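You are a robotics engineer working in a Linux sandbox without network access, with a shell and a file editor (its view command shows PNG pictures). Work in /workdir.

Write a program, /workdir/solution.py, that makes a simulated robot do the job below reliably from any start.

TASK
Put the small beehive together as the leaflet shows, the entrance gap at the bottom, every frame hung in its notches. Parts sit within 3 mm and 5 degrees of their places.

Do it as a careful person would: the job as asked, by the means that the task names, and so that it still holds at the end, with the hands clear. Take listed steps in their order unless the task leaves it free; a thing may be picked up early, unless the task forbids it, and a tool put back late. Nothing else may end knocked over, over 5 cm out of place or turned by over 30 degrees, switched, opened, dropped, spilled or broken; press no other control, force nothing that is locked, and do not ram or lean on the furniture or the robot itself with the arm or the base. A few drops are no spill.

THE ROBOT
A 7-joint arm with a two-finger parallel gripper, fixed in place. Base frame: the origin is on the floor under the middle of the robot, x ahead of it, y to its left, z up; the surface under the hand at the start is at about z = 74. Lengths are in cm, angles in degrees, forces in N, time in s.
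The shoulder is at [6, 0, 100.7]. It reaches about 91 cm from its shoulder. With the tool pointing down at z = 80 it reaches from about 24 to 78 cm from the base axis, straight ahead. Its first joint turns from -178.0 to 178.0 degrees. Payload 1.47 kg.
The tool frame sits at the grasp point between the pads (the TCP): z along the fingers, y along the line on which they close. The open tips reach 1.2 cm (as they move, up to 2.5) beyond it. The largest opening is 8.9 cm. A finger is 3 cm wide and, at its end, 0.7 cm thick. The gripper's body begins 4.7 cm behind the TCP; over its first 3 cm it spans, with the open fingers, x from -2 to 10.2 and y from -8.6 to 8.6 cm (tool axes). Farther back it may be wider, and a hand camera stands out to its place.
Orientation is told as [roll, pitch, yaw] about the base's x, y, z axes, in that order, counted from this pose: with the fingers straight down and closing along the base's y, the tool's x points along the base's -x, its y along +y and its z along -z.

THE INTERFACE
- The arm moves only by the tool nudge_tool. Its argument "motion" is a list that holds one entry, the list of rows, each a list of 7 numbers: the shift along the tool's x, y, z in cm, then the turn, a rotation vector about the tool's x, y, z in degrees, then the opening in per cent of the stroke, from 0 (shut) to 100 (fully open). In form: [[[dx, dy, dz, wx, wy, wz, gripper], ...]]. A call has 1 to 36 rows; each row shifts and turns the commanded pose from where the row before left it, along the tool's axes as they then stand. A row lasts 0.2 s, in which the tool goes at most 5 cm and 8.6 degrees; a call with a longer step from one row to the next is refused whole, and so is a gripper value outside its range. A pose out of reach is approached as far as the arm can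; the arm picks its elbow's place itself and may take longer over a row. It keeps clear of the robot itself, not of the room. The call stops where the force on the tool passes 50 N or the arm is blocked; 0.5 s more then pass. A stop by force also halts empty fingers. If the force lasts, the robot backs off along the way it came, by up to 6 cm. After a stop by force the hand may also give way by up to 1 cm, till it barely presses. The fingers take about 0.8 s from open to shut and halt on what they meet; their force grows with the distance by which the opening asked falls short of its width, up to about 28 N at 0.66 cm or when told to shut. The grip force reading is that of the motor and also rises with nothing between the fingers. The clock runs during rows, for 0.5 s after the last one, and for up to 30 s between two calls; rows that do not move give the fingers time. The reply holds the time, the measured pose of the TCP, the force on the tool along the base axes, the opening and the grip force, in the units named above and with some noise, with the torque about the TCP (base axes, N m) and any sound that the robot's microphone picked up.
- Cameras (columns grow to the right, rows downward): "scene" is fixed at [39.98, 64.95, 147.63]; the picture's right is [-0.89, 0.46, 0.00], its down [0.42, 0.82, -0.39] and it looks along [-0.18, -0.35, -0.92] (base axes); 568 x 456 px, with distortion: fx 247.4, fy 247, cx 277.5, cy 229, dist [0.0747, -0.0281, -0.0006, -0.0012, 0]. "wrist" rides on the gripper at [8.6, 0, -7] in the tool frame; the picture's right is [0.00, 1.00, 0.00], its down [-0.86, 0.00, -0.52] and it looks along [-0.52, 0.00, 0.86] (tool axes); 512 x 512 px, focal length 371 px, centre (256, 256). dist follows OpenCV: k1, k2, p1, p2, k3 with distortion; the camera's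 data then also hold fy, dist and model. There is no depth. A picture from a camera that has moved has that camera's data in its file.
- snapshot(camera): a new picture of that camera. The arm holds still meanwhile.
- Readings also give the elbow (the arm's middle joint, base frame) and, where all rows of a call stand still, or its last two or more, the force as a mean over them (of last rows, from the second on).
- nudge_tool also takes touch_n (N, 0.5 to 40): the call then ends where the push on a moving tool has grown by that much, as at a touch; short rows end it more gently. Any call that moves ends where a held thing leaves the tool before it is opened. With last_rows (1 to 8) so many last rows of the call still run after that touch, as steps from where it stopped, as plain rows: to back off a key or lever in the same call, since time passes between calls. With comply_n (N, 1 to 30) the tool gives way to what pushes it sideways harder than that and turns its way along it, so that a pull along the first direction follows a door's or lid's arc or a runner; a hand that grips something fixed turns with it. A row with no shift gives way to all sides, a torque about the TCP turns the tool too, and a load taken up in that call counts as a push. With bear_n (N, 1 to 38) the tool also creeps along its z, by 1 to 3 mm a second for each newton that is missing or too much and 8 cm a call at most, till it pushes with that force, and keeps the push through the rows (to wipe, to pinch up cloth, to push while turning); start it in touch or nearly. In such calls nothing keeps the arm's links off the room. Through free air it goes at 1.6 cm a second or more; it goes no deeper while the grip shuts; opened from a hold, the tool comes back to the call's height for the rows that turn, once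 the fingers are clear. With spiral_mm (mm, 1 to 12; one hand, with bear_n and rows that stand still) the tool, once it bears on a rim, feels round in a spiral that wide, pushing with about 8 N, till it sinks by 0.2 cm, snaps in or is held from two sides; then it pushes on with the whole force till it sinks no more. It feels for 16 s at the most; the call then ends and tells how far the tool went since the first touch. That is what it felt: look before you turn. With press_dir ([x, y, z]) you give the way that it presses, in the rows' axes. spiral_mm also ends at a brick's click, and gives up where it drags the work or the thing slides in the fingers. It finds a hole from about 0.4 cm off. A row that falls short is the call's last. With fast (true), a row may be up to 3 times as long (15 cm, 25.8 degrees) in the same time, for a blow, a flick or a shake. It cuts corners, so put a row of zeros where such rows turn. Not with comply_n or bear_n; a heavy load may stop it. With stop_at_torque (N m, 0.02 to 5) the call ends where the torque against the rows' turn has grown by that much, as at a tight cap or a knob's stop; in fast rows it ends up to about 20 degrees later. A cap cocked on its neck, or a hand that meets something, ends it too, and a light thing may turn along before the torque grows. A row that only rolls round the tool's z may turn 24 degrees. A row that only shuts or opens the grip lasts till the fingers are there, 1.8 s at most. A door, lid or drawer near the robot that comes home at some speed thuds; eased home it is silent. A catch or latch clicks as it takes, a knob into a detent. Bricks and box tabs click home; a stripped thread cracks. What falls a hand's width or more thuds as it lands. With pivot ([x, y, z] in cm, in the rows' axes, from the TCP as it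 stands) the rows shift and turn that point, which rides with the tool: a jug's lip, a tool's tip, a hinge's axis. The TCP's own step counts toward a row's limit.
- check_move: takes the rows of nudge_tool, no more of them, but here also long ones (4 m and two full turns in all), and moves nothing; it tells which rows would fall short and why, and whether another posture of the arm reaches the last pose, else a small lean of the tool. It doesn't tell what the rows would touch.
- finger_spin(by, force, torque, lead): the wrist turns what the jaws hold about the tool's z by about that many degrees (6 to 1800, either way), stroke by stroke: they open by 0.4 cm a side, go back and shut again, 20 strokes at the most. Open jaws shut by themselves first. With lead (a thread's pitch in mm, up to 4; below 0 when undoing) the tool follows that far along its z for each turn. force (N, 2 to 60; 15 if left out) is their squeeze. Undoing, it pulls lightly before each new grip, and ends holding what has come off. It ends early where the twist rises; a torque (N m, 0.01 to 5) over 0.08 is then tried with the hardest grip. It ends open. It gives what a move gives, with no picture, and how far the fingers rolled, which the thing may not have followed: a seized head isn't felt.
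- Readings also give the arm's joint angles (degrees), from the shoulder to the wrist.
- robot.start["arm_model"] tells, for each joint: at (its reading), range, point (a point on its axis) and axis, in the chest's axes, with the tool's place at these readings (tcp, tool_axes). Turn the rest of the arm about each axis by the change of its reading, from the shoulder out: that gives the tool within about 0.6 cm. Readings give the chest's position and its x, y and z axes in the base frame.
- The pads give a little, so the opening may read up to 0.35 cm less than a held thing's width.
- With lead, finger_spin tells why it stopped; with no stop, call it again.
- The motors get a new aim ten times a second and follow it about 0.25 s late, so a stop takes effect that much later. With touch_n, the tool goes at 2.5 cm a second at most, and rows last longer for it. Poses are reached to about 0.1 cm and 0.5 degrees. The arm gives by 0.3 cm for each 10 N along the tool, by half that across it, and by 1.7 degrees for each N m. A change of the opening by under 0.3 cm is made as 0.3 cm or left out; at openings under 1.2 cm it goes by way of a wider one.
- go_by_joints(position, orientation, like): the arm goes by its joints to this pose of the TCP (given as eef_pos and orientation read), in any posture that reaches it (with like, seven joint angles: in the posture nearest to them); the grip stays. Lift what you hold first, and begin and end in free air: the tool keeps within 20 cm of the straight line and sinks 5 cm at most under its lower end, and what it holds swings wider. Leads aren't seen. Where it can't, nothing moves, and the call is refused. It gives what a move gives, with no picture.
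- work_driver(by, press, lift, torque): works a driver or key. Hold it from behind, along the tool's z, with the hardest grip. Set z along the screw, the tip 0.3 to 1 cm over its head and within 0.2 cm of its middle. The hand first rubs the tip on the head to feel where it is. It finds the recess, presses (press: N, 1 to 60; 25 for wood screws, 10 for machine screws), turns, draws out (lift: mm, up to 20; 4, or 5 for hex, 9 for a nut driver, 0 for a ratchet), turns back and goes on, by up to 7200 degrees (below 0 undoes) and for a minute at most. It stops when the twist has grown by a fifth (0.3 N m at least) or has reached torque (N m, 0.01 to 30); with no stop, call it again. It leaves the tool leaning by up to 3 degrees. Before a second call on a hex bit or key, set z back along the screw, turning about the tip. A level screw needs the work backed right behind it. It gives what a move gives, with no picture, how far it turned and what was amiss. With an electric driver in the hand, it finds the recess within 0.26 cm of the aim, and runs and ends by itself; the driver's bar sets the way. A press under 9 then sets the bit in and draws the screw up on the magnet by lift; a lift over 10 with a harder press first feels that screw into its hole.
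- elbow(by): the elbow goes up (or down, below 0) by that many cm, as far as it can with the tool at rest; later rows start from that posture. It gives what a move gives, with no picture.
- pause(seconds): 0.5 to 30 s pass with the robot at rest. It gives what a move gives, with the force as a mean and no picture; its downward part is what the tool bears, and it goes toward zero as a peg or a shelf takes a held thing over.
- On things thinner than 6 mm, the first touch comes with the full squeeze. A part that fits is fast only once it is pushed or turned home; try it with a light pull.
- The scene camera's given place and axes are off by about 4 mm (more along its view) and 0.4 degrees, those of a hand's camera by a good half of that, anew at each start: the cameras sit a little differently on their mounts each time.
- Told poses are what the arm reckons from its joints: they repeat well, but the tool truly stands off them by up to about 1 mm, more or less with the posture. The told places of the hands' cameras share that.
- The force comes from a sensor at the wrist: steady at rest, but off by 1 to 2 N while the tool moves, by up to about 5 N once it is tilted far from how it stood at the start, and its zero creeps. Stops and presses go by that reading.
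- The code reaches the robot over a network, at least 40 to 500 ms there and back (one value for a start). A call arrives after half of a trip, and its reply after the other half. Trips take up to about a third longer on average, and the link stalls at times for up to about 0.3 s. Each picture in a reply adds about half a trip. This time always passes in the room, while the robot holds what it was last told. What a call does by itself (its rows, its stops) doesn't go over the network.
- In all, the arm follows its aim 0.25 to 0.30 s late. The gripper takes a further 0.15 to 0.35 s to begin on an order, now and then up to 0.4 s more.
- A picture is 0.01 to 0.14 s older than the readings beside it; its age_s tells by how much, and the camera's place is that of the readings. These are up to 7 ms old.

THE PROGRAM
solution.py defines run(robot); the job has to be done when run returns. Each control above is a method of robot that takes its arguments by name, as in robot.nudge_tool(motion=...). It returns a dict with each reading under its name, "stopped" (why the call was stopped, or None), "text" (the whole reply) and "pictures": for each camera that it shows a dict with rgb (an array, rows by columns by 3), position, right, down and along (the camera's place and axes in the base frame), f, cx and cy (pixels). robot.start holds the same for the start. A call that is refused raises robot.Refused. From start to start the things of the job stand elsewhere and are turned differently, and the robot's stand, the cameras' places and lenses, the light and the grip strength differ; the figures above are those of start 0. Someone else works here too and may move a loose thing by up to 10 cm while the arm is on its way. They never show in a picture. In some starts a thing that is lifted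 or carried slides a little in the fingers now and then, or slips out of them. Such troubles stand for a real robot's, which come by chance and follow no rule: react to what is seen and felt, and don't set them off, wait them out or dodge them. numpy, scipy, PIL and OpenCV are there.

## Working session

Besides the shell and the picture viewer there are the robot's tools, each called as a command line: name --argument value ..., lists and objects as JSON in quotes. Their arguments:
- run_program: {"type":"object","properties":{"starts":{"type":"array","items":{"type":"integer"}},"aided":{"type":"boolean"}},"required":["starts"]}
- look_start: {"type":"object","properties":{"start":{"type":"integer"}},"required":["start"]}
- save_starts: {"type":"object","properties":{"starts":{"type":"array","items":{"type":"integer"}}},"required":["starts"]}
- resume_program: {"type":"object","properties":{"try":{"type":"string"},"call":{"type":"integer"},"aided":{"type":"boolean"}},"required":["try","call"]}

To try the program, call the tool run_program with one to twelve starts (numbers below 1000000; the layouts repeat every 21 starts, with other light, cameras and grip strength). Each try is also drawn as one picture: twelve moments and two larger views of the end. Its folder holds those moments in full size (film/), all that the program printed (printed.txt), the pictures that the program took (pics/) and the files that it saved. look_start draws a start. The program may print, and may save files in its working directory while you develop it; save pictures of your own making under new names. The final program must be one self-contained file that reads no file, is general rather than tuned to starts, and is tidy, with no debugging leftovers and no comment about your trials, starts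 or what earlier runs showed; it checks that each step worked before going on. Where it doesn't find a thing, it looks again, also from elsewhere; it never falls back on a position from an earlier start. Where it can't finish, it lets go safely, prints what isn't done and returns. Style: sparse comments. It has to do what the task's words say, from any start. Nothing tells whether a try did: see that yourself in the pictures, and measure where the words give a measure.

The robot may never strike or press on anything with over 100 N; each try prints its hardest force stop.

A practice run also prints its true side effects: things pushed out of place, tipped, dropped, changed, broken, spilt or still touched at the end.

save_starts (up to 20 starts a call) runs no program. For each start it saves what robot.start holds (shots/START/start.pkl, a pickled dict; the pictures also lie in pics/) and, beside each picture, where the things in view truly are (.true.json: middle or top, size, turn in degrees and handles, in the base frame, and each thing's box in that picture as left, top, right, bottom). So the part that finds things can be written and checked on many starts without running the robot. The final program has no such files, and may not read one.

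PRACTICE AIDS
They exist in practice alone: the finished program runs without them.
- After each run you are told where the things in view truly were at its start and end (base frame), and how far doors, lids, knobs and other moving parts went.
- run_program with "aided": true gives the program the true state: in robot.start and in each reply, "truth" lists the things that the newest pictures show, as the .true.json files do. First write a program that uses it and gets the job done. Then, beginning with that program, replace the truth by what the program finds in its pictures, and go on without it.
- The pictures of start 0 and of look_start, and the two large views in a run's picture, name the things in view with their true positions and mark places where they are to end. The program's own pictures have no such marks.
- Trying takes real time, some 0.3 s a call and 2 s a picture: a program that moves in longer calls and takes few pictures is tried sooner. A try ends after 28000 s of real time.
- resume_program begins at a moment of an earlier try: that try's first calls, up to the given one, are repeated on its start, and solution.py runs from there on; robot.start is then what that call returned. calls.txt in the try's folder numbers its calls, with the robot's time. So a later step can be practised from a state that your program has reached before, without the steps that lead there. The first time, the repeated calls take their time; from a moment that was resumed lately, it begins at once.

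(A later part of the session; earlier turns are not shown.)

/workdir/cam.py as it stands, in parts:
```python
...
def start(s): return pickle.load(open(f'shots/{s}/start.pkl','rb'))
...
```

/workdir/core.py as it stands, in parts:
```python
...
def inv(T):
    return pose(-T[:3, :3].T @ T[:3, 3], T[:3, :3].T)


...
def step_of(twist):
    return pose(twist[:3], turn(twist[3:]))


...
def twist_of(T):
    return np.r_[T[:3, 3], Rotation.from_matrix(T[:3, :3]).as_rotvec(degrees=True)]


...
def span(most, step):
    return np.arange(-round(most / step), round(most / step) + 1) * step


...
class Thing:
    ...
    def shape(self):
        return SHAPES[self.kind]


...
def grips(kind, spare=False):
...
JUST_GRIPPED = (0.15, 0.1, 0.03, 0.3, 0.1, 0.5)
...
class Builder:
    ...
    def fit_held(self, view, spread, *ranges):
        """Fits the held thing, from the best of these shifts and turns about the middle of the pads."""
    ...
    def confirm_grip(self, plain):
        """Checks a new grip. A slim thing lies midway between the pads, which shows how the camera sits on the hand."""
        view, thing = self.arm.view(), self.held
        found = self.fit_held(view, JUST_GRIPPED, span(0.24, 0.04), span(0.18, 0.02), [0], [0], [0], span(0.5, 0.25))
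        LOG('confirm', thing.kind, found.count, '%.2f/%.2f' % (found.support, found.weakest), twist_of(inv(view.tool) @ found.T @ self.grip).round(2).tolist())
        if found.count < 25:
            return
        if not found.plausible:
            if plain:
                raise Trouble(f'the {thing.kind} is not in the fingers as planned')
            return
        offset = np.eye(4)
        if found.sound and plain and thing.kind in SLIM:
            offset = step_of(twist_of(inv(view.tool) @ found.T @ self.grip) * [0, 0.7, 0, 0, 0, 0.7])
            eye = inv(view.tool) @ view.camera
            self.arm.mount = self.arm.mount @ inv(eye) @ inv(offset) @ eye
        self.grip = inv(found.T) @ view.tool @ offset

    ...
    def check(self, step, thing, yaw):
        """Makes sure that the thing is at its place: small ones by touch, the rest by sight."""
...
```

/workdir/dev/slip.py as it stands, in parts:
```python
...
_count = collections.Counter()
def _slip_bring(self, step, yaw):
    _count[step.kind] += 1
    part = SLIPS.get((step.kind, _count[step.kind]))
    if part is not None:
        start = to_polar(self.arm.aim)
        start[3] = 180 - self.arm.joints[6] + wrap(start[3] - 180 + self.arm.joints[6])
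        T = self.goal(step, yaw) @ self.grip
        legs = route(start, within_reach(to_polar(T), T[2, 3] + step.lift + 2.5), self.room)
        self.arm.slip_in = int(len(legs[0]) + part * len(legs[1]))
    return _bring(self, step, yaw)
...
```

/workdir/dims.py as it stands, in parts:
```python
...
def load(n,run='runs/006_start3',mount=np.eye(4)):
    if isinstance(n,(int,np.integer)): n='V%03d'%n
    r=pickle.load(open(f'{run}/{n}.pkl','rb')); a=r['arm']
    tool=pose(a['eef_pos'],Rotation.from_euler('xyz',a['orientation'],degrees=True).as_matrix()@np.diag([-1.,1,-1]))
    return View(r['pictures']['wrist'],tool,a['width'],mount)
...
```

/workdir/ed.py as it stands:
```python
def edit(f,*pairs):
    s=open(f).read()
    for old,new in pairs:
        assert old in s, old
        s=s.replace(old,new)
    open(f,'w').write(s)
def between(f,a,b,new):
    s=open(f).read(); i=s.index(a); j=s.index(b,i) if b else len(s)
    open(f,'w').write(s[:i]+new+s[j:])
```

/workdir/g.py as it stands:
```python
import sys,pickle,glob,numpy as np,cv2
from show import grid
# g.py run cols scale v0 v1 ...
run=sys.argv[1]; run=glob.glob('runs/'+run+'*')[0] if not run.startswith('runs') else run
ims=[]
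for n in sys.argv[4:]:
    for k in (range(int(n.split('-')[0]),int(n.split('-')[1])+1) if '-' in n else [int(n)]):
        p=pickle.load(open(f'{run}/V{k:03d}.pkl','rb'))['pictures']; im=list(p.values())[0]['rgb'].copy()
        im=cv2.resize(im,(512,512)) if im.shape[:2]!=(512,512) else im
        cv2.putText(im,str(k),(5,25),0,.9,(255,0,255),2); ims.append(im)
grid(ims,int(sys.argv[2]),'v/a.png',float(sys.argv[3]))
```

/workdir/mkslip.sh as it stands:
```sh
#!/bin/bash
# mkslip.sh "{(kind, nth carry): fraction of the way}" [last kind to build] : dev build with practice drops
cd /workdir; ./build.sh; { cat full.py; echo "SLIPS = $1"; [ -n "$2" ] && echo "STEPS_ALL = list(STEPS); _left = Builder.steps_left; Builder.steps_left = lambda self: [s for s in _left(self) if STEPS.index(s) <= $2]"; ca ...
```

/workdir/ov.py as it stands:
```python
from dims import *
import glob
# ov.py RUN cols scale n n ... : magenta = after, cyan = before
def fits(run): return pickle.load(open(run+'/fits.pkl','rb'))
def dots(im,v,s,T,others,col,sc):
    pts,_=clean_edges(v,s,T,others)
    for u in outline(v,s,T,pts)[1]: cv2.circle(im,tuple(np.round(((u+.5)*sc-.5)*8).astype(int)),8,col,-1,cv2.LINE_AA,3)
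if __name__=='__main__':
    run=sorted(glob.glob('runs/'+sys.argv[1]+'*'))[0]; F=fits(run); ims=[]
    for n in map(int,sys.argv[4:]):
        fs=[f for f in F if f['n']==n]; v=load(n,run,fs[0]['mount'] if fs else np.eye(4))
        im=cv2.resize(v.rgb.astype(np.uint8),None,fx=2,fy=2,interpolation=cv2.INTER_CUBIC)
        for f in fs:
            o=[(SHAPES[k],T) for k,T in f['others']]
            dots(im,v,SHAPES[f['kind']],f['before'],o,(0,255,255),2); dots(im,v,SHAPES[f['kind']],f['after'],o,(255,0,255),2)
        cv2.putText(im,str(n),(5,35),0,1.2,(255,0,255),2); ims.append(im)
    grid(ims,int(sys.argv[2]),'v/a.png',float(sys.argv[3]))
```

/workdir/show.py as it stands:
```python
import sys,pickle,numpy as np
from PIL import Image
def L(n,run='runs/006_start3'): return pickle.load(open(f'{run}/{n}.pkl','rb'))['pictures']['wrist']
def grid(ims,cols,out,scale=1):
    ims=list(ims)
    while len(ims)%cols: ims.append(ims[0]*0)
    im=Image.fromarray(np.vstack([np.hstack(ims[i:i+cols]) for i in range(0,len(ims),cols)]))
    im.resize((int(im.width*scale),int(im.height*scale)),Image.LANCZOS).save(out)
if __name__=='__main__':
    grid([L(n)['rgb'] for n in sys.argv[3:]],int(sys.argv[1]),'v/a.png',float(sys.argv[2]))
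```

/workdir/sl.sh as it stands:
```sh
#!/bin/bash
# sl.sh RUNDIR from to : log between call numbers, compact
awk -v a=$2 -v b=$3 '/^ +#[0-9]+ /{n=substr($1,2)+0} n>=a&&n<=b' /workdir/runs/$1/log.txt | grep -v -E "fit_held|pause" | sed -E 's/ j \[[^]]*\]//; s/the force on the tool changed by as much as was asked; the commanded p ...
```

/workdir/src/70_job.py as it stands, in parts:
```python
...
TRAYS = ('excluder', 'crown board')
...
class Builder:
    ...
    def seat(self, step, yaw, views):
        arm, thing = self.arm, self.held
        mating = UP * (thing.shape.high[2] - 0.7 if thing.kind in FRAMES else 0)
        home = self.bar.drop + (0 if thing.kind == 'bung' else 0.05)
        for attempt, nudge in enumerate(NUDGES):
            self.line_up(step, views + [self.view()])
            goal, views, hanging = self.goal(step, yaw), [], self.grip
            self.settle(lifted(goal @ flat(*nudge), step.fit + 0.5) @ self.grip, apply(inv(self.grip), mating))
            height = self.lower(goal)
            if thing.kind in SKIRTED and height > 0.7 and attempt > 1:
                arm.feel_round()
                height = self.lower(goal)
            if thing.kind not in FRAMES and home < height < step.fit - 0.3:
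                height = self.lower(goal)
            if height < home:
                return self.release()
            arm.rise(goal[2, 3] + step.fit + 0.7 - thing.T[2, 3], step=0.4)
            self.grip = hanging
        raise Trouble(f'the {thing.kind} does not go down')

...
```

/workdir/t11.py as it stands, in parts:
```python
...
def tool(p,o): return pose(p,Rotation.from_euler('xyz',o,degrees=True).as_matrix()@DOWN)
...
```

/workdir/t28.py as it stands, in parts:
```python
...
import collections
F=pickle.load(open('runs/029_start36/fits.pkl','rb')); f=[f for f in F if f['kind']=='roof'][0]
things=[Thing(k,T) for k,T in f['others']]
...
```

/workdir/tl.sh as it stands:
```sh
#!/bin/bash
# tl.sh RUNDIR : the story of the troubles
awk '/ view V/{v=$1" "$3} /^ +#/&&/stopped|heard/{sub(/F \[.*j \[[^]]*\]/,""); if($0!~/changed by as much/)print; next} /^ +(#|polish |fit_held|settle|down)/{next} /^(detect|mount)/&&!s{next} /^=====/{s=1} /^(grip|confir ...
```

```bash
cd /workdir && python - <<'E'
from ed import *
edit('src/70_job.py',("        home = self.bar.drop + (0 if thing.kind == 'bung' else 0.05)\n","        home = self.bar.drop + (0 if thing.kind == 'bung' else 0.35 if thing.kind in TRAYS else 0.05)\n"))
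E
./sl.sh 029_start42 493 500 165 | grep -v "^ *polish "; grep -A2 "polished crown" runs/029_start42/log.txt | head -3|cut -c1-150;  echo; ./sl.sh 029_start44 408 416 165 | grep -v "^ *polish \|^#[0-9]* [0-9]* .*F "; grep "^confirm shallow" runs/029_start44/log.txt; python ov.py 029_start44 3 0.5 78 90 93
```

```text
#493 go_by  771.4 [66.31, -11.21, 110.28] [0.1, 0.0, 133.5] F [0.6, -0.1, 0.2] [0.03, 0.06, 0.0] w 3.01 0.0 
#494 6 774.0 [71.8, -12.26, 88.04] [0.1, 0.0, 133.4] F [0.1, 0.1, 0.1] [0.0, -0.01, 0.02] w 3.01 0.0 
#496 view V093
measure crown board sup 1.00 weak 1.00 n 355 col 0.95 [0.01, 0.05, -0.03, -0.0, 0.04, 0.04] [76.66, -7.55, 73.98]
#497 3 780.1 [71.57, -12.27, 79.11] [0.2, 0.0, 133.4] F [-0.3, 0.2, 0.1] [-0.01, -0.04, 0.01] w 3.01 0.0 
#498 2 781.1 [71.66, -12.27, 78.17] [0.1, 0.0, 133.4] F [-0.4, 0.4, 0.5] [-0.04, -0.08, 0.0] w 3.01 0.0 
   settle [0.6] [0.0, -0.04, 0.0] [0.1, 0.0, -0.3]
#499 7 783.0 [71.66, -12.28, 77.6] [0.2, 0.0, 133.4] F [0.1, -0.5, 0.9] [0.07, 0.02, 0.02] w 3.01 0.8 ["stopped in row 6: TOUCH on the row's line, as far along as th
   down 0.71 stopped in row 6: TOUCH on the row's line, as far along as the tool got
TROUBLE the fingers did not get down beside the crown board
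polished crown board 0.0 0.15/0.01 [76.4  -7.71 74.64] [-0.003  0.035  0.999]
detect crown board 1.69 [72.66 -5.81 74.  ] 134.6
===== crown board (0, 0, 21.6)

#409 view V077
measure shallow frame sup 1.00 weak 1.00 n 100 col 1.00 [0.12, 0.06, 0.02, -0.0, 0.0, -0.06] [33.28, -37.36, 74.62]
   settle [0.7] [-0.05, -0.01, -0.04] [-0.1, 0.0, 0.1]
   down -0.08 None
#415 view V078
confirm shallow frame 83 0.65/0.20 [0.19, -0.03, -0.01, -0.0, 0.0, -0.01]
TROUBLE the shallow frame is not in the fingers as planned
confirm shallow frame 96 0.93/0.92 [-0.02, 0.01, 0.0, -0.02, 0.01, -0.04]
confirm shallow frame 97 0.93/0.90 [0.02, 0.03, -0.01, -0.01, 0.02, 0.01]
confirm shallow frame 83 0.65/0.20 [0.19, -0.03, -0.01, -0.0, 0.0, -0.01]
confirm shallow frame 96 0.92/0.91 [0.01, -0.01, 0.01, -0.01, 0.02, -0.01]
confirm shallow frame 84 0.91/0.90 [-0.06, -0.01, -0.01, 0.01, 0.01, 0.01]
confirm shallow frame 83 0.62/0.17 [0.12, 0.01, -0.02, 0.0, -0.01, 0.05]
confirm shallow frame 96 0.91/0.90 [-0.02, 0.0, -0.0, 0.01, 0.02, -0.04]
```

View /workdir/v/a.png

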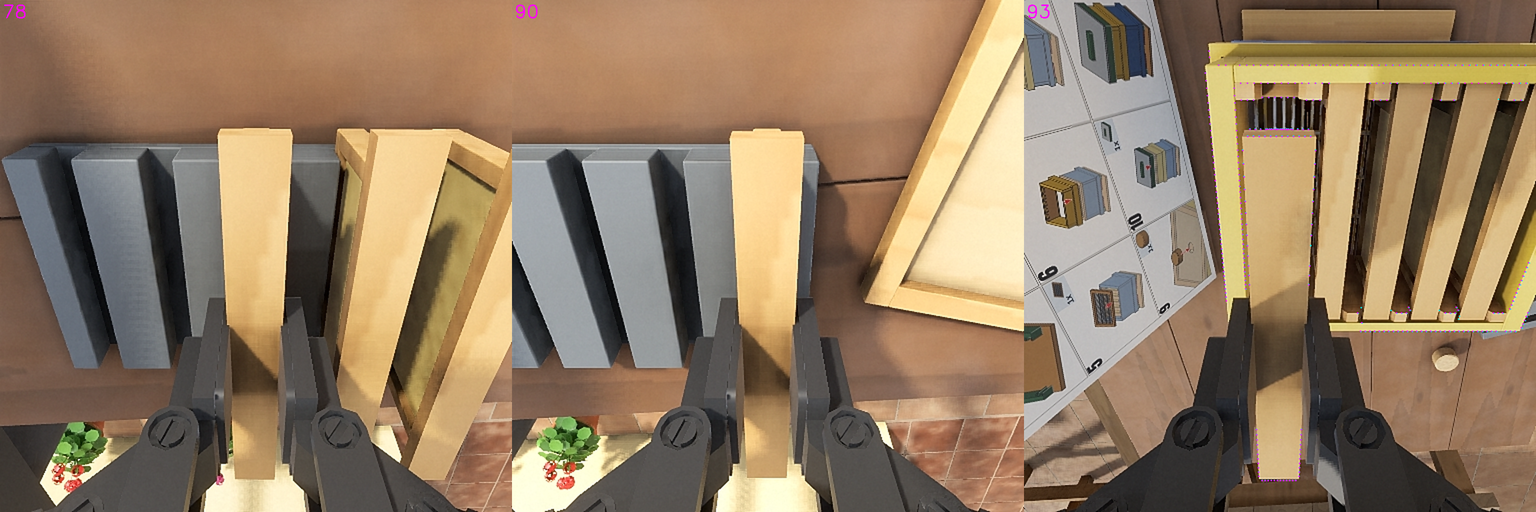

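```bash
cd /workdir && python - <<'E'
from ed import *
edit('src/70_job.py',("""        found = self.fit_held(view, JUST_GRIPPED, span(0.24, 0.04), span(0.18, 0.02), [0], [0], [0], span(0.5, 0.25))
""","""        offsets = (span(0.24, 0.04), span(0.18, 0.02), [0], [0], [0], span(0.5, 0.25))
        found = max(self.fit_held(view, JUST_GRIPPED, *offsets), self.fit_held(view, JUST_GRIPPED), key=lambda f: f.merit)
"""))
E
./build.sh; cat > t30.py <<'E'
from dims import *
import core
core.LOG=print
run='runs/029_start44'; F=pickle.load(open(run+'/fits.pkl','rb'))
for n in (78,90):
    f=[f for f in F if f['n']==n-1][-1]; v=load(n,run,f['mount'])
    b=core.Builder.__new__(core.Builder); b.held=core.Thing(f['kind'],f['after']); b.things=[core.Thing(k,T) for k,T in f['others']]+[b.held]
    g=min(core.grips(f['kind']),key=lambda g:np.abs(twist_of(inv(f['after']@g.tool)@v.tool)).sum()); b.bar=g.bar
    b.grip=g.tool@step_of(twist_of(inv(f['after']@g.tool)@v.tool)*[1,0,1,0,1,0])
    b.fit_held(v,core.JUST_GRIPPED); b.fit_held(v,core.JUST_GRIPPED,span(0.24, 0.04), span(0.18, 0.02), [0], [0], [0], span(0.5, 0.25))
E
python t30.py
```

```text
   fit_held (0.15, 0.1, 0.03, 0.3, 0.1, 0.5) False 97 0.93/0.93 [0.04, -0.03, -0.02, -0.02, -0.0, -0.02]
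   fit_held (0.15, 0.1, 0.03, 0.3, 0.1, 0.5) True 83 0.65/0.20 [0.19, -0.03, -0.01, -0.0, 0.0, -0.01]
   fit_held (0.15, 0.1, 0.03, 0.3, 0.1, 0.5) False 79 0.89/0.86 [-0.04, 0.01, -0.01, -0.01, 0.01, 0.05]
   fit_held (0.15, 0.1, 0.03, 0.3, 0.1, 0.5) True 83 0.62/0.17 [0.12, 0.01, -0.02, 0.0, -0.01, 0.05]
```

```bash
cd /workdir && python - <<'E'
from ed import *
edit('dev/slip.py',("    part = SLIPS.get((step.kind, _count[step.kind]))\n","""    part = SLIPS.get((step.kind, _count[step.kind]))
    if part == 'r':
        _r = np.random.default_rng(int(abs(self.arm.robot.start['eef_pos'][0]) * 100) + sum(map(ord, step.kind)))
        part = _r.random() if _r.random() < SLIPS['p'] else None
"""))
E
./mkslip.sh "{'p':0.5,('excluder',1):'r',('honey box',1):'r',('crown board',1):'r',('bung',1):'r',('roof',1):'r'}"; cat > st.sh <<'E'
#!/bin/bash
# st.sh RUN [width] : troubles only
for d in /workdir/runs/$1*; do echo "## $(basename $d): $(tail -1 $d/printed.txt | cut -c1-120)"; /workdir/tl.sh $(basename $d) ${2:-120} | awk '/=====/{st=$0; next} /TROUBLE|DROPPED|inspect|left the|heard|aside|BAD|polished|Error|\] detect/{if(/practice slip/)next; if(/aside/&&!t)next; if(/polished|detect/&&!t)next; if(/TROUBLE|DROPPED/)t=1; if(st&&!/DROPPED/)print st; st=""; print} /check.* ok|tap [-0-9.]* $/{t=0}' | head -${3:-24}; done
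E
chmod +x st.sh
```

```text
(no output)
```

run_program --starts '[0,1,2,3,4,5,6,7]'

```text
start 0: the program ran to its end; ended at 1825 s after 1099 calls; force stops 0; side effects: hive crown on the floor; picture: runs/033_start0/film.png
truly, at the start (base frame, cm): hive floor middle [51.4, 34.1, 76.0], turned -41.0 degrees; entrance block middle [43.6, 18.7, 75.4], turned -8.0 degrees; brood box middle [42.3, 56.6, 79.6], turned -38.0 degrees; deep frame middle [25.1, 48.7, 79.2], turned -48.0 degrees; deep frame middle [27.4, 46.2, 79.2], turned -48.0 degrees; deep frame middle [29.7, 43.7, 79.2], turned -48.0 degrees; deep frame middle [31.9, 41.1, 79.2], turned -48.0 degrees; deep frame middle [34.2, 38.6, 79.2], turned -48.0 degrees; queen excluder middle [10.4, 59.9, 74.5], turned 49.0 degrees; honey box middle [73.0, 23.5, 78.2], turned -48.0 degrees; shallow frame middle [55.9, 15.4, 77.4], turned -46.0 degrees; shallow frame middle [58.2, 12.9, 77.4], turned -46.0 degrees; shallow frame middle [60.6, 10.5, 77.4], turned -46.0 degrees; shallow frame middle [62.9, 8.0, 77.4], turned -46.0 degrees; shallow frame middle [65.2, 5.5, 77.4], turned -46.0 degrees; crown board middle [76.7, -7.6, 74.5], turned 134.0 degrees
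truly, at the end (base frame, cm): hive floor middle [51.5, 34.2, 76.0], turned -40.0 degrees; brood box middle [52.4, 35.5, 82.4], turned -40.0 degrees; deep frame middle [52.4, 35.5, 83.2], turned -40.0 degrees; deep frame middle [54.7, 33.5, 83.2], turned -40.0 degrees; deep frame middle [50.2, 37.4, 83.2], turned -40.0 degrees; deep frame middle [47.8, 39.3, 83.2], turned -40.0 degrees; queen excluder middle [52.4, 35.5, 88.5], turned -40.0 degrees; honey box middle [52.4, 35.5, 91.3], turned -40.0 degrees; shallow frame middle [57.0, 31.7, 92.5], turned -40.0 degrees; shallow frame middle [54.7, 33.6, 92.5], turned -40.0 degrees; shallow frame middle [47.8, 39.4, 92.5], turned -40.0 degrees; shallow frame middle [50.1, 37.4, 92.5], turned -40.0 degrees; shallow frame middle [52.4, 35.5, 92.5], turned -40.0 degrees; crown board middle [35.0, -65.7, 0.5], turned 80.0 degrees; cork bung middle [20.1, 49.4, 75.0], turned -51.0 degrees; hive roof middle [90.8, 7.0, 77.0], turned -35.0 degrees
Stopped: there is no room to take the crown board. Not put in place: crown board, bung, roof

start 1: the program ran to its end; ended at 1412 s after 749 calls; force stops 0; side effects: none; picture: runs/033_start1/film.png
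truly, at the start (base frame, cm): hive floor middle [49.3, 44.3, 76.0], turned 161.0 degrees; entrance block middle [31.8, 28.6, 75.4], turned 24.0 degrees; brood box middle [29.0, 63.9, 79.6], turned 38.0 degrees; deep frame middle [15.5, 45.1, 79.2], turned -49.0 degrees; deep frame middle [17.7, 42.5, 79.2], turned -49.0 degrees; deep frame middle [19.9, 39.9, 79.2], turned -49.0 degrees; deep frame middle [22.2, 37.4, 79.2], turned -49.0 degrees; deep frame middle [24.4, 34.8, 79.2], turned -49.0 degrees; queen excluder middle [3.3, 57.9, 74.5], turned -43.0 degrees; honey box middle [66.5, 26.5, 78.2], turned -53.0 degrees; shallow frame middle [50.3, 12.3, 77.4], turned -35.0 degrees; shallow frame middle [42.3, 16.1, 76.8], turned -28.0 degrees; shallow frame middle [55.9, 8.4, 77.4], turned -35.0 degrees; shallow frame middle [58.7, 6.5, 77.4], turned -35.0 degrees; shallow frame middle [61.5, 4.6, 77.4], turned -35.0 degrees; crown board middle [73.1, -4.4, 74.5], turned 134.0 degrees
truly, at the end (base frame, cm): 
Stopped: there was no room to take the crown board. Not put in place: crown board, bung, roof

start 2: the program ran to its end; ended at 985 s after 521 calls; force stops 0; side effects: none; picture: runs/033_start2/film.png
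truly, at the start (base frame, cm): hive floor middle [53.7, -12.5, 76.0], turned -7.0 degrees; entrance block middle [32.5, -11.1, 75.4], turned -120.0 degrees; brood box middle [55.5, 10.9, 79.6], turned -101.0 degrees; deep frame middle [31.1, 15.0, 79.2], turned -77.0 degrees; deep frame middle [31.9, 11.7, 79.2], turned -77.0 degrees; deep frame middle [32.7, 8.4, 79.2], turned -77.0 degrees; deep frame middle [33.5, 5.1, 79.2], turned -77.0 degrees; deep frame middle [34.3, 1.8, 79.2], turned -77.0 degrees; queen excluder middle [34.4, 35.8, 74.5], turned -170.0 degrees; honey box middle [59.0, -35.2, 78.2], turned -88.0 degrees; shallow frame middle [33.9, -30.6, 77.4], turned -95.0 degrees; shallow frame middle [33.7, -34.0, 77.4], turned -95.0 degrees; shallow frame middle [33.4, -37.4, 77.4], turned -95.0 degrees; shallow frame middle [33.1, -40.8, 77.4], turned -95.0 degrees; shallow frame middle [32.9, -44.2, 77.4], turned -95.0 degrees; crown board middle [35.1, -59.5, 74.5], turned -107.0 degrees
truly, at the end (base frame, cm): hive floor middle [53.7, -12.5, 76.0], turned -7.0 degrees; brood box middle [53.9, -11.0, 82.4], turned 173.0 degrees; deep frame middle [53.9, -11.1, 83.2], turned 173.0 degrees; deep frame middle [50.9, -10.7, 83.2], turned 173.0 degrees; deep frame middle [59.8, -11.8, 83.2], turned 173.0 degrees; deep frame middle [56.8, -11.3, 83.2], turned 173.0 degrees; deep frame middle [47.9, -10.3, 83.2], turned 173.0 degrees; queen excluder middle [52.3, 7.6, 74.5], turned 176.0 degrees; honey box middle [59.0, -35.2, 78.2], turned -88.0 degrees; shallow frame middle [33.9, -30.6, 77.4], turned -95.0 degrees; shallow frame middle [33.7, -34.0, 77.4], turned -95.0 degrees; shallow frame middle [33.4, -37.4, 77.4], turned -95.0 degrees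; shallow frame middle [33.1, -40.8, 77.4], turned -95.0 degrees; shallow frame middle [32.9, -44.2, 77.4], turned -95.0 degrees; crown board middle [35.1, -59.5, 74.5], turned -107.0 degrees; cork bung middle [39.7, 22.3, 75.0], turned 169.0 degrees
Stopped: the excluder is not where it was. Not put in place: excluder, honey box, shallow frame, shallow frame, shallow frame, shallow frame, shallow frame, crown board, bung, roof

start 3: the program ran to its end; ended at 1853 s after 1079 calls; force stops 1, the hardest at 50 N; side effects: none; picture: runs/033_start3/film.png
truly, at the start (base frame, cm): hive floor middle [46.5, -11.7, 76.0], turned -93.0 degrees; entrance block middle [32.3, -16.3, 75.4], turned -103.0 degrees; brood box middle [59.5, 9.5, 79.6], turned -90.0 degrees; deep frame middle [40.3, 18.8, 79.2], turned -96.0 degrees; deep frame middle [39.9, 15.4, 79.2], turned -96.0 degrees; deep frame middle [39.5, 12.1, 79.2], turned -96.0 degrees; deep frame middle [39.2, 8.7, 79.2], turned -96.0 degrees; deep frame middle [38.8, 5.3, 79.2], turned -96.0 degrees; queen excluder middle [42.4, 34.7, 74.5], turned 61.0 degrees; honey box middle [58.4, -35.9, 78.2], turned -89.0 degrees; shallow frame middle [41.7, -31.0, 77.4], turned -109.0 degrees; shallow frame middle [40.6, -34.2, 77.4], turned -109.0 degrees; shallow frame middle [39.4, -37.5, 77.4], turned -109.0 degrees; shallow frame middle [38.3, -40.7, 77.4], turned -109.0 degrees; shallow frame middle [37.2, -43.9, 77.4], turned -109.0 degrees; crown board middle [39.6, -61.4, 74.5], turned -87.0 degrees
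truly, at the end (base frame, cm): hive floor middle [46.5, -11.7, 76.0], turned -93.0 degrees; brood box middle [48.0, -11.8, 82.4], turned 87.0 degrees; honey box middle [48.0, -11.7, 91.3], turned -93.0 degrees; shallow frame middle [48.2, -8.7, 92.5], turned -93.0 degrees; shallow frame middle [48.1, -11.7, 92.5], turned -93.0 degrees; shallow frame middle [48.4, -5.7, 92.5], turned -93.0 degrees; shallow frame middle [47.7, -17.7, 92.5], turned -93.0 degrees; shallow frame middle [47.8, -14.7, 92.5], turned -93.0 degrees; crown board middle [30.9, -39.5, 75.7], turned 39.0 degrees; cork bung middle [63.4, 28.4, 75.0], turned -2.0 degrees; hive roof middle [60.0, -59.1, 77.0], turned -85.0 degrees
Stopped: no crown board was found. Not put in place: crown board, bung, roof

start 4: the program ran to its end; ended at 1721 s after 935 calls; force stops 0; side effects: none; picture: runs/033_start4/film.png
truly, at the start (base frame, cm): hive floor middle [49.8, 36.5, 76.0], turned -42.0 degrees; entrance block middle [32.7, 23.5, 75.4], turned -47.0 degrees; brood box middle [38.4, 58.4, 79.6], turned -129.0 degrees; deep frame middle [19.6, 50.2, 79.2], turned -47.0 degrees; deep frame middle [21.9, 47.8, 79.2], turned -47.0 degrees; deep frame middle [24.3, 45.3, 79.2], turned -47.0 degrees; deep frame middle [26.6, 42.8, 79.2], turned -47.0 degrees; deep frame middle [28.9, 40.3, 79.2], turned -47.0 degrees; queen excluder middle [7.4, 65.5, 74.5], turned -44.0 degrees; honey box middle [73.2, 26.8, 78.2], turned -49.0 degrees; shallow frame middle [53.4, 17.2, 77.4], turned -36.0 degrees; shallow frame middle [56.1, 15.2, 77.4], turned -36.0 degrees; shallow frame middle [58.9, 13.2, 77.4], turned -36.0 degrees; shallow frame middle [61.6, 11.2, 77.4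], turned -36.0 degrees; shallow frame middle [64.4, 9.2, 77.4], turned -36.0 degrees; crown board middle [72.5, -2.5, 74.5], turned -45.0 degrees
truly, at the end (base frame, cm): hive floor middle [49.9, 36.5, 76.0], turned -42.0 degrees; brood box middle [50.9, 37.7, 82.4], turned 138.0 degrees; honey box middle [50.9, 37.8, 91.3], turned -42.0 degrees; crown board middle [50.9, 37.8, 96.1], turned -42.0 degrees; cork bung middle [51.0, 37.8, 96.6], turned 59.0 degrees; hive roof middle [75.6, 26.2, 77.0], turned 152.0 degrees; frame holder middle [58.8, 13.3, 75.1], turned -36.0 degrees; leaflet middle [76.0, 56.2, 87.3], turned -47.0 degrees
Stopped: there was no room to take the roof. Not put in place: roof

start 5: the program ran to its end; ended at 1802 s after 869 calls; force stops 0; side effects: none; picture: runs/033_start5/film.png
truly, at the start (base frame, cm): hive floor middle [56.6, -16.4, 76.0], turned -88.0 degrees; entrance block middle [39.7, -21.9, 75.4], turned 101.0 degrees; brood box middle [64.8, 7.5, 79.6], turned -87.0 degrees; deep frame middle [37.0, 12.9, 79.2], turned -69.0 degrees; deep frame middle [38.2, 9.7, 79.2], turned -69.0 degrees; deep frame middle [39.4, 6.5, 79.2], turned -69.0 degrees; deep frame middle [40.7, 3.4, 79.2], turned -69.0 degrees; deep frame middle [41.9, 0.2, 79.2], turned -69.0 degrees; queen excluder middle [37.7, 30.2, 74.5], turned 80.0 degrees; honey box middle [62.3, -41.8, 78.2], turned 82.0 degrees; shallow frame middle [40.0, -33.2, 77.4], turned -92.0 degrees; shallow frame middle [39.9, -36.6, 77.4], turned -92.0 degrees; shallow frame middle [39.8, -40.0, 77.4], turned -92.0 degrees; shallow frame middle [39.7, -43.4, 77.4], turned -92.0 degrees; shallow frame middle [39.6, -46.8, 77.4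], turned -92.0 degrees; crown board middle [40.3, -64.1, 74.5], turned 80.0 degrees
truly, at the end (base frame, cm): hive floor middle [56.8, -16.4, 76.0], turned -88.0 degrees; brood box middle [58.3, -16.3, 82.4], turned 92.0 degrees; honey box middle [58.2, -16.3, 91.3], turned 92.0 degrees; hive roof middle [58.3, -16.2, 97.7], turned -88.0 degrees; leaflet middle [84.4, -25.5, 87.3], turned -90.0 degrees
The hive is put together.

start 6: the program ran to its end; ended at 1522 s after 916 calls; force stops 0; side effects: none; picture: runs/033_start6/film.png
truly, at the start (base frame, cm): hive floor middle [49.3, 32.1, 76.0], turned -48.0 degrees; entrance block middle [36.2, 20.6, 75.4], turned -21.0 degrees; brood box middle [34.9, 53.1, 79.6], turned -47.0 degrees; deep frame middle [17.9, 40.9, 79.2], turned -33.0 degrees; deep frame middle [20.8, 39.1, 79.2], turned -33.0 degrees; deep frame middle [23.6, 37.2, 79.2], turned -33.0 degrees; deep frame middle [26.5, 35.4, 79.2], turned -33.0 degrees; deep frame middle [29.3, 33.5, 79.2], turned -33.0 degrees; queen excluder middle [8.3, 53.2, 74.5], turned -48.0 degrees; honey box middle [74.5, 22.8, 78.2], turned -32.0 degrees; shallow frame middle [55.0, 14.3, 77.4], turned -74.0 degrees; shallow frame middle [55.9, 11.0, 77.4], turned -74.0 degrees; shallow frame middle [56.9, 7.7, 77.4], turned -74.0 degrees; shallow frame middle [57.8, 4.5, 77.4], turned -74.0 degrees; shallow frame middle [58.8, 1.2, 77.4], turned -74.0 degrees; crown board middle [74.2, -11.9, 74.5], turned -130.0 degrees
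truly, at the end (base frame, cm): hive floor middle [49.4, 32.3, 76.0], turned -48.0 degrees; brood box middle [50.6, 33.4, 82.4], turned 132.0 degrees; queen excluder middle [50.6, 33.4, 88.5], turned 132.0 degrees; honey box middle [50.6, 33.4, 91.3], turned -48.0 degrees; shallow frame middle [46.5, 37.9, 92.5], turned -48.0 degrees; shallow frame middle [48.6, 35.7, 92.5], turned -48.0 degrees; shallow frame middle [58.2, 8.3, 77.4], turned -72.0 degrees; shallow frame middle [58.9, 5.8, 77.4], turned -72.0 degrees; shallow frame middle [50.5, 33.4, 92.5], turned -48.0 degrees; crown board middle [74.2, -11.9, 74.5], turned -130.0 degrees; cork bung middle [17.8, 70.0, 75.0], turned -136.0 degrees; hive roof middle [92.4, 9.8, 77.0], turned 44.0 degrees; frame holder middle [57.9, 9.1, 75.1], turned -72.0 degrees
Stopped: the shallow frame is not where it was. Not put in place: shallow frame, shallow frame, crown board, bung, roof

start 7: the program ran to its end; ended at 718 s after 445 calls; force stops 0; side effects: none; picture: runs/033_start7/film.png
truly, at the start (base frame, cm): hive floor middle [50.4, 32.1, 76.0], turned -53.0 degrees; entrance block middle [38.8, 21.7, 75.4], turned -44.0 degrees; brood box middle [41.3, 53.1, 79.6], turned -134.0 degrees; deep frame middle [21.3, 46.1, 79.2], turned -46.0 degrees; deep frame middle [23.7, 43.6, 79.2], turned -46.0 degrees; deep frame middle [26.1, 41.2, 79.2], turned -46.0 degrees; deep frame middle [28.5, 38.8, 79.2], turned -46.0 degrees; deep frame middle [30.8, 36.4, 79.2], turned -46.0 degrees; queen excluder middle [14.7, 61.5, 74.5], turned -114.0 degrees; honey box middle [71.7, 20.1, 78.2], turned -51.0 degrees; shallow frame middle [50.9, 12.1, 77.4], turned -51.0 degrees; shallow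 frame middle [53.0, 9.4, 77.4], turned -51.0 degrees; shallow frame middle [55.1, 6.8, 77.4], turned -51.0 degrees; shallow frame middle [57.3, 4.1, 77.4], turned -51.0 degrees; shallow frame middle [59.4, 1.5, 77.4], turned -51.0 degrees; crown board middle [74.9, -10.0, 74.5], turned -27.0 degrees
truly, at the end (base frame, cm): hive floor middle [50.5, 32.1, 76.0], turned -53.0 degrees; brood box middle [51.7, 33.1, 82.4], turned 127.0 degrees; deep frame middle [51.7, 33.1, 83.2], turned -53.0 degrees; deep frame middle [49.9, 35.5, 83.2], turned -53.0 degrees; deep frame middle [55.3, 28.3, 83.2], turned -53.0 degrees; deep frame middle [53.5, 30.7, 83.2], turned -53.0 degrees; deep frame middle [48.0, 37.8, 83.2], turned -53.0 degrees; queen excluder middle [12.8, 57.0, 74.5], turned -114.0 degrees; honey box middle [71.7, 20.1, 78.2], turned -51.0 degrees; shallow frame middle [50.9, 12.1, 77.4], turned -51.0 degrees; shallow frame middle [53.0, 9.4, 77.4], turned -51.0 degrees; shallow frame middle [55.1, 6.8, 77.4], turned -51.0 degrees; shallow frame middle [57.3, 4.1, 77.4], turned -51.0 degrees; shallow frame middle [59.4, 1.5, 77.4], turned -51.0 degrees; crown board middle [74.9, -10.0, 74.5], turned -27.0 degrees; cork bung middle [40.2, 21.0, 75.0], turned -62.0 degrees
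Stopped: the excluder is not in the fingers as planned. Not put in place: excluder, honey box, shallow frame, shallow frame, shallow frame, shallow frame, shallow frame, crown board, bung, roof
```

```bash
cd /workdir; ./st.sh 033 130 14
```

```text
## 033_start0: Stopped: there is no room to take the crown board. Not put in place: crown board, bung, roof
[#300 V056] DROPPED excluder [17.7 63.5 96.2]
[#324 V060] polished excluder 1.13 0.47/0.41 [20.95 57.35 76.68] [ 0.  0. -1.]
[#324 V060] polished excluder 16.4 0.99/0.99 [21.13 59.03 75.78] [-0.082  0.055 -0.995]
[#324 V060] ===== excluder (0, 0, 14.0)
[#324 V060] aside excluder 0 []
[#324 V060] TROUBLE there was no room to take the excluder
[#349 V064] polished excluder 15.43 0.96/0.92 [17.09 66.26 74.6 ] [-0. -0. -1.]
[#349 V064] ===== excluder (0, 0, 14.0)
[#349 V064] aside excluder 0 []
[#349 V064] TROUBLE there was no room to take the excluder
[#377 V068] polished excluder 3.11 0.63/0.62 [10.55 68.99 74.58] [-0.  0. -1.]
[#377 V068] detect excluder 1.65 [ 8.9  69.39 74.  ] 31.1
[#410 V074] ===== honey box (0, 0, 13.1)
   #422 nudge 5 711.5 [67.88, 18.84, 100.73] [0.0, -0.1, 132.1]  ['stopped in row 4: the held thing left the tool; the commanded p
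## 033_start1: Stopped: there was no room to take the crown board. Not put in place: crown board, bung, roof
[#492 V092] ===== crown board (0, 0, 21.6)
   #506 nudge 5 903.7 [54.97, 28.33, 104.12] [0.1, 0.1, 154.7]  ['mean force: [-0.38, 0.2, 0.16]', 'heard: thud']
[#503 V094] DROPPED crown board [ 54.9  28.4 104.1]
[#527 V098] polished crown board 0.0 0.11/0.11 [57.9  34.74 96.1 ] [-0.005  0.012  1.   ]
[#527 V098] polished crown board 11.8 0.98/0.97 [78.37 26.22 76.99] [-0.106 -0.194 -0.975]
[#545 V102] ===== crown board (0, 0, 21.6)
[#545 V102] aside crown board 0 []
[#545 V102] TROUBLE there was no room to take the crown board
[#573 V106] polished crown board 0.0 0.37/0.08 [71.26 26.59 75.88] [-0.004 -0.176 -0.984]
[#573 V106] detect crown board 1.15 [70.1  26.66 74.  ] 175.4
[#573 V106] ===== crown board (0, 0, 21.6)
[#577 V107] TROUBLE the fingers did not get down beside the crown board
[#601 V111] polished crown board 14.48 1.00/1.00 [70.1  26.65 74.55] [-0.  0. -1.]
[#601 V111] ===== crown board (0, 0, 21.6)
## 033_start2: Stopped: the excluder is not where it was. Not put in place: excluder, honey box, shallow frame, shallow frame, shallow 
[#294 V056] DROPPED excluder [54.2 -9.1 96.3]
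[#318 V060] polished excluder 0.0 0.31/0.18 [54.65 -2.08 88.28] [-0.047  0.069  0.997]
[#318 V060] detect excluder 1.73 [52.07  7.59 74.01] 176.4
[#334 V064] ===== excluder (0, 0, 14.0)
[#339 V065] TROUBLE the fingers did not get down beside the excluder
[#361 V069] polished excluder 18.23 1.00/1.00 [52.1   7.59 74.54] [0. 0. 1.]
[#361 V069] ===== excluder (0, 0, 14.0)
[#365 V070] TROUBLE the fingers did not get down beside the excluder
[#386 V074] polished excluder 18.24 1.00/1.00 [52.11  7.59 74.56] [ 0. -0.  1.]
[#386 V074] ===== excluder (0, 0, 14.0)
[#391 V075] TROUBLE the fingers did not get down beside the excluder
[#413 V079] polished excluder 18.25 1.00/1.00 [52.12  7.6  74.56] [0. 0. 1.]
[#413 V079] ===== excluder (0, 0, 14.0)
[#417 V080] TROUBLE the fingers did not get down beside the excluder
## 033_start3: Stopped: no crown board was found. Not put in place: crown board, bung, roof
[#493 V092] ===== crown board (0, 0, 21.6)
   #507 nudge 5 861.6 [43.83, -20.29, 104.05] [0.1, 0.0, 88.0]  ['mean force: [-0.24, 0.18, -0.27]', 'heard: thud']
[#504 V094] DROPPED crown board [ 43.8 -20.3 104. ]
[#526 V098] polished crown board 0.0 0.18/0.12 [ 50.74 -20.68  96.1 ] [-0.039 -0.053  0.998]
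[#526 V098] polished crown board 1.67 0.59/0.45 [ 31.14 -39.44  75.93] [ 0.129 -0.1    0.987]
[#543 V102] ===== crown board (0, 0, 21.6)
[#604 V115] polished crown board 1.18 0.45/0.39 [ 31.22 -39.45  76.  ] [ 0. -0.  1.]
[#604 V115] TROUBLE no crown board was found
[#604 V115] ===== crown board (0, 0, 21.6)
[#665 V128] polished crown board 1.6 0.52/0.48 [ 31.23 -39.47  75.91] [ 0.105 -0.067  0.992]
[#665 V128] TROUBLE no crown board was found
[#665 V128] ===== crown board (0, 0, 21.6)
[#726 V141] polished crown board 1.45 0.51/0.44 [ 31.23 -39.45  75.82] [-0.  0. -1.]
[#726 V141] TROUBLE no crown board was found
## 033_start4: Stopped: there was no room to take the roof. Not put in place: roof
[#492 V092] ===== crown board (0, 0, 21.6)
   #506 nudge 5 863.6 [65.26, 4.72, 104.11] [0.1, -0.1, 135.8]  ['mean force: [0.0, -0.33, -0.38]', 'heard: thud']
[#503 V094] DROPPED crown board [ 65.3   4.7 104.1]
[#526 V098] polished crown board 0.0 0.14/0.13 [70.13  9.61 78.11] [0.018 0.064 0.998]
[#526 V098] polished crown board 12.11 0.98/0.97 [67.48  6.17 76.3 ] [-0.148 -0.054  0.987]
[#557 V104] ===== bung (0, 0, 21.6)
   #571 nudge 5 991.8 [39.38, 56.59, 104.61] [0.0, 15.0, -109.2]  ['mean force: [0.2, -0.59, -0.51]', 'heard: thud']
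[#568 V106] DROPPED bung [ 39.4  56.6 104.6]
[#592 V110] polished bung 0.0 0.12/0.10 [39.78 56.27 74.84] [0.035 0.023 0.999]
[#592 V110] detect bung 1.28 [37.58 58.39 74.  ] 0.0
[#681 V127] DROPPED roof [ 56.5  33.2 108.8]
[#703 V131] polished roof 0.0 0.22/0.14 [ 56.73  33.11 100.33] [-0.007 -0.018  1.   ]
[#703 V131] polished roof 4.15 0.77/0.66 [75.22 24.26 78.86] [0.029 0.014 0.999]
[#719 V135] ===== roof (0, 0, 20.7)
## 033_start5: The hive is put together.
[#283 V054] ===== excluder (0, 0, 14.0)
   #296 nudge 16 584.9 [54.98, 14.79, 96.41] [0.0, 0.3, 172.0]  ['stopped in row 16: the held thing left the tool; the commanded p
[#294 V056] DROPPED excluder [56.6 12.5 96.4]
[#317 V060] polished excluder 0.0 0.23/0.19 [54.84  5.82 76.75] [-0.027 -0.096  0.995]
[#317 V060] polished excluder 17.15 1.00/1.00 [54.49  3.31 75.78] [-0.138  0.004 -0.99 ]
[#317 V060] ===== excluder (0, 0, 14.0)
[#317 V060] aside excluder 0 []
[#317 V060] TROUBLE there was no room to take the excluder
[#342 V064] polished excluder 18.33 1.00/1.00 [62.1   5.77 74.49] [ 0.  0. -1.]
[#342 V064] ===== excluder (0, 0, 14.0)
[#342 V064] aside excluder 0 []
[#342 V064] TROUBLE there was no room to take the excluder
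[#368 V068] polished excluder 18.21 1.00/1.00 [61.85  8.51 74.52] [ 0.  0. -1.]
[#368 V068] ===== excluder (0, 0, 14.0)
## 033_start6: Stopped: the shallow frame is not where it was. Not put in place: shallow frame, shallow frame, crown board, bung, roof
[#104 V022] ===== brood box (0, 0, 2.8)
[#146 V029] TROUBLE the floor is not where it was
[#176 V034] ===== brood box (0, 0, 2.8)
[#197 V038] TROUBLE the floor is not where it was
[#419 V077] DROPPED excluder [ 5.1 49.2 96.3]
[#444 V081] polished excluder 0.0 0.16/0.14 [10.68 53.37 74.  ] [0.034 0.099 0.995]
[#444 V081] detect excluder 2.03 [ 6.88 51.31 73.98] 136.5
[#485 V089] DROPPED honey box [ 66.8  19.3 101.2]
[#509 V093] polished honey box 0.0 0.11/0.10 [70.6  24.98 83.31] [-0.002  0.017  1.   ]
[#509 V093] polished honey box 12.78 0.91/0.90 [67.78 17.19 79.32] [ 0.002 -0.135  0.991]
[#578 V108] ===== shallow frame (-3, 0, 15.7)
[#587 V109] TROUBLE the shallow frame is not where it was
[#606 V113] polished shallow frame 0.0 0.61/0.03 [55.9  10.84 77.58] [-0.004 -0.003  1.   ]
[#606 V113] detect shallow frame 0.84 [57.97  4.41 74.61] 106.5
## 033_start7: Stopped: the excluder is not in the fingers as planned. Not put in place: excluder, honey box, shallow frame, shallow fr
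[#304 V057] ===== excluder (0, 0, 14.0)
[#317 V059] TROUBLE the excluder is not in the fingers as planned
[#317 V059] ===== excluder (0, 0, 14.0)
[#332 V061] TROUBLE the excluder is not in the fingers as planned
[#332 V061] ===== excluder (0, 0, 14.0)
[#347 V063] TROUBLE the excluder is not in the fingers as planned
[#347 V063] ===== excluder (0, 0, 14.0)
[#362 V065] TROUBLE the excluder is not in the fingers as planned
[#362 V065] ===== excluder (0, 0, 14.0)
[#377 V067] TROUBLE the excluder is not in the fingers as planned
[#377 V067] ===== excluder (0, 0, 14.0)
[#392 V069] TROUBLE the excluder is not in the fingers as planned
[#392 V069] ===== excluder (0, 0, 14.0)
[#408 V071] TROUBLE the excluder is not in the fingers as planned
```

```bash
cd /workdir && ./sl.sh 033_start7 304 320 160 | grep -v "^#[0-9]* [0-9]* .*F \|go_by"; grep -c . runs/033_start7/log.txt; grep "^confirm excl\|fit_held (0.15" runs/033_start7/log.txt | tail -6; ./sl.sh 033_start6 104 147 160 | grep -v "^#[0-9]* [0-9]* .*F \|go_by\|settle\|view V" ; python g.py runs/033_start7 2 1.0 58-59; cp v/a.png v/b.png; python ov.py 033_start6 3 0.5 28 29 38; python - <<'E'
import cv2,numpy as np
a=cv2.imread('/workdir/v/a.png');b=cv2.imread('/workdir/v/b.png')
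b=np.pad(b,((0,0),(0,a.shape[1]-b.shape[1]),(0,0))); cv2.imwrite('/workdir/v/a.png',np.vstack([b,a]))
E
```

```text
#304 view V057
measure brood box sup 0.97 weak 0.98 n 481 col 0.74 [0.01, 0.0, 0.02, 0.1, -0.01, 0.08] [51.63, 32.98, 76.82]
===== excluder (0, 0, 14.0)
plan excluder 0.7 0.78 1.2 [0.0, -6.9, 2.8, 0.0, 0.0, 180.0] [76.0, 61.0, 77.0, 170.0, -0.0, -0.0]
#309 view V058
measure excluder sup 1.00 weak 1.00 n 320 col 0.98 [-0.02, -0.04, 0.01, -0.02, -0.0, -0.0] [14.75, 61.4, 74.02]
   settle [1.2, 1.1, 0.5] [-0.02, -0.02, -0.04] [-0.1, 0.2, -0.1]
   down -0.05 None
#317 view V059
confirm excluder 93 0.45/0.14 [0.04, -0.0, 0.0, -0.06, 0.0, -0.01]
TROUBLE the excluder is not in the fingers as planned
696
   fit_held (0.15, 0.1, 0.03, 0.3, 0.1, 0.5) True 92 0.46/0.16 [-0.07, -0.05, 0.01, -0.05, 0.01, -0.12]
   fit_held (0.15, 0.1, 0.03, 0.3, 0.1, 0.5) False 92 0.44/0.16 [-0.0, -0.06, 0.0, 0.05, 0.0, -0.12]
confirm excluder 92 0.46/0.16 [-0.07, -0.06, 0.0, -0.05, 0.01, -0.12]
   fit_held (0.15, 0.1, 0.03, 0.3, 0.1, 0.5) True 95 0.47/0.16 [-0.08, 0.01, 0.0, -0.01, 0.0, -0.07]
   fit_held (0.15, 0.1, 0.03, 0.3, 0.1, 0.5) False 95 0.46/0.21 [-0.02, 0.01, -0.0, 0.07, -0.0, -0.08]
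confirm excluder 95 0.46/0.21 [-0.02, 0.01, -0.0, 0.07, -0.0, -0.08]
measure floor sup 0.98 weak 0.97 n 328 col 0.66 [0.04, 0.14, -0.01, 0.03, -0.03, 0.07] [50.67, 33.25, 73.98]
measure entrance block sup 0.88 weak 0.88 n 86 col 0.98 [0.0, 0.04, -0.0, 0.0, 0.0, -0.07] [45.92, 28.94, 75.2]
check entrance block [0.0, 0.04, -0.0, 0.0, 0.0, -0.07] ok
===== brood box (0, 0, 2.8)
aside shallow frame 10 [[0.0, 0.0, 1.0]]
plan shallow frame 2.0 1.35 1.6 [0.0, 0.0, 6.8, 0.0, 0.0, 90.0] [16.0, 51.0, 81.0, 180.0, 0.0, -0.0]
measure shallow frame sup 1.00 weak 1.00 n 100 col 0.98 [0.02, -0.01, 0.02, -0.0, -0.0, 0.11] [55.13, 14.24, 74.63]
   down -0.02 None
confirm shallow frame 78 0.97/0.95 [-0.01, 0.04, -0.0, 0.02, 0.01, -0.04]
grip shallow frame 79 0.96/0.87 [0.04, -0.01, 0.01, -0.05, 0.02, 0.06] 
plan brood box 1.0 3.4 1.4 [0.0, 6.8, 10.3, 0.0, 0.0, 180.0] [64.0, 54.0, 84.0, 250.0, -0.0, -0.0]
measure brood box sup 0.96 weak 0.94 n 456 col 0.56 [0.01, 0.06, 0.0, 0.09, 0.12, 0.14] [34.95, 53.09, 73.99]
   down 0.02 None
confirm brood box 160 0.94/0.87 [0.1, -0.02, -0.01, 0.12, -0.11, 0.13]
grip brood box 158 0.87/0.86 [0.04, 0.03, 0.0, 0.62, 0.02, -0.01] 
measure floor sup 0.90 weak 0.95 n 125 col 0.53 [0.09, 0.09, -0.01, 0.02, -0.02, 0.06] [50.81, 33.25, 73.98]
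grip brood box 158 0.85/0.83 [-0.03, -0.0, 0.0, -0.03, 0.02, -0.03] 
measure floor sup 0.67 weak 0.72 n 131 col 0.36 [-0.01, -0.0, -0.02, 0.0, -0.02, 0.3] [50.8, 33.25, 73.97]
TROUBLE the floor is not where it was
```

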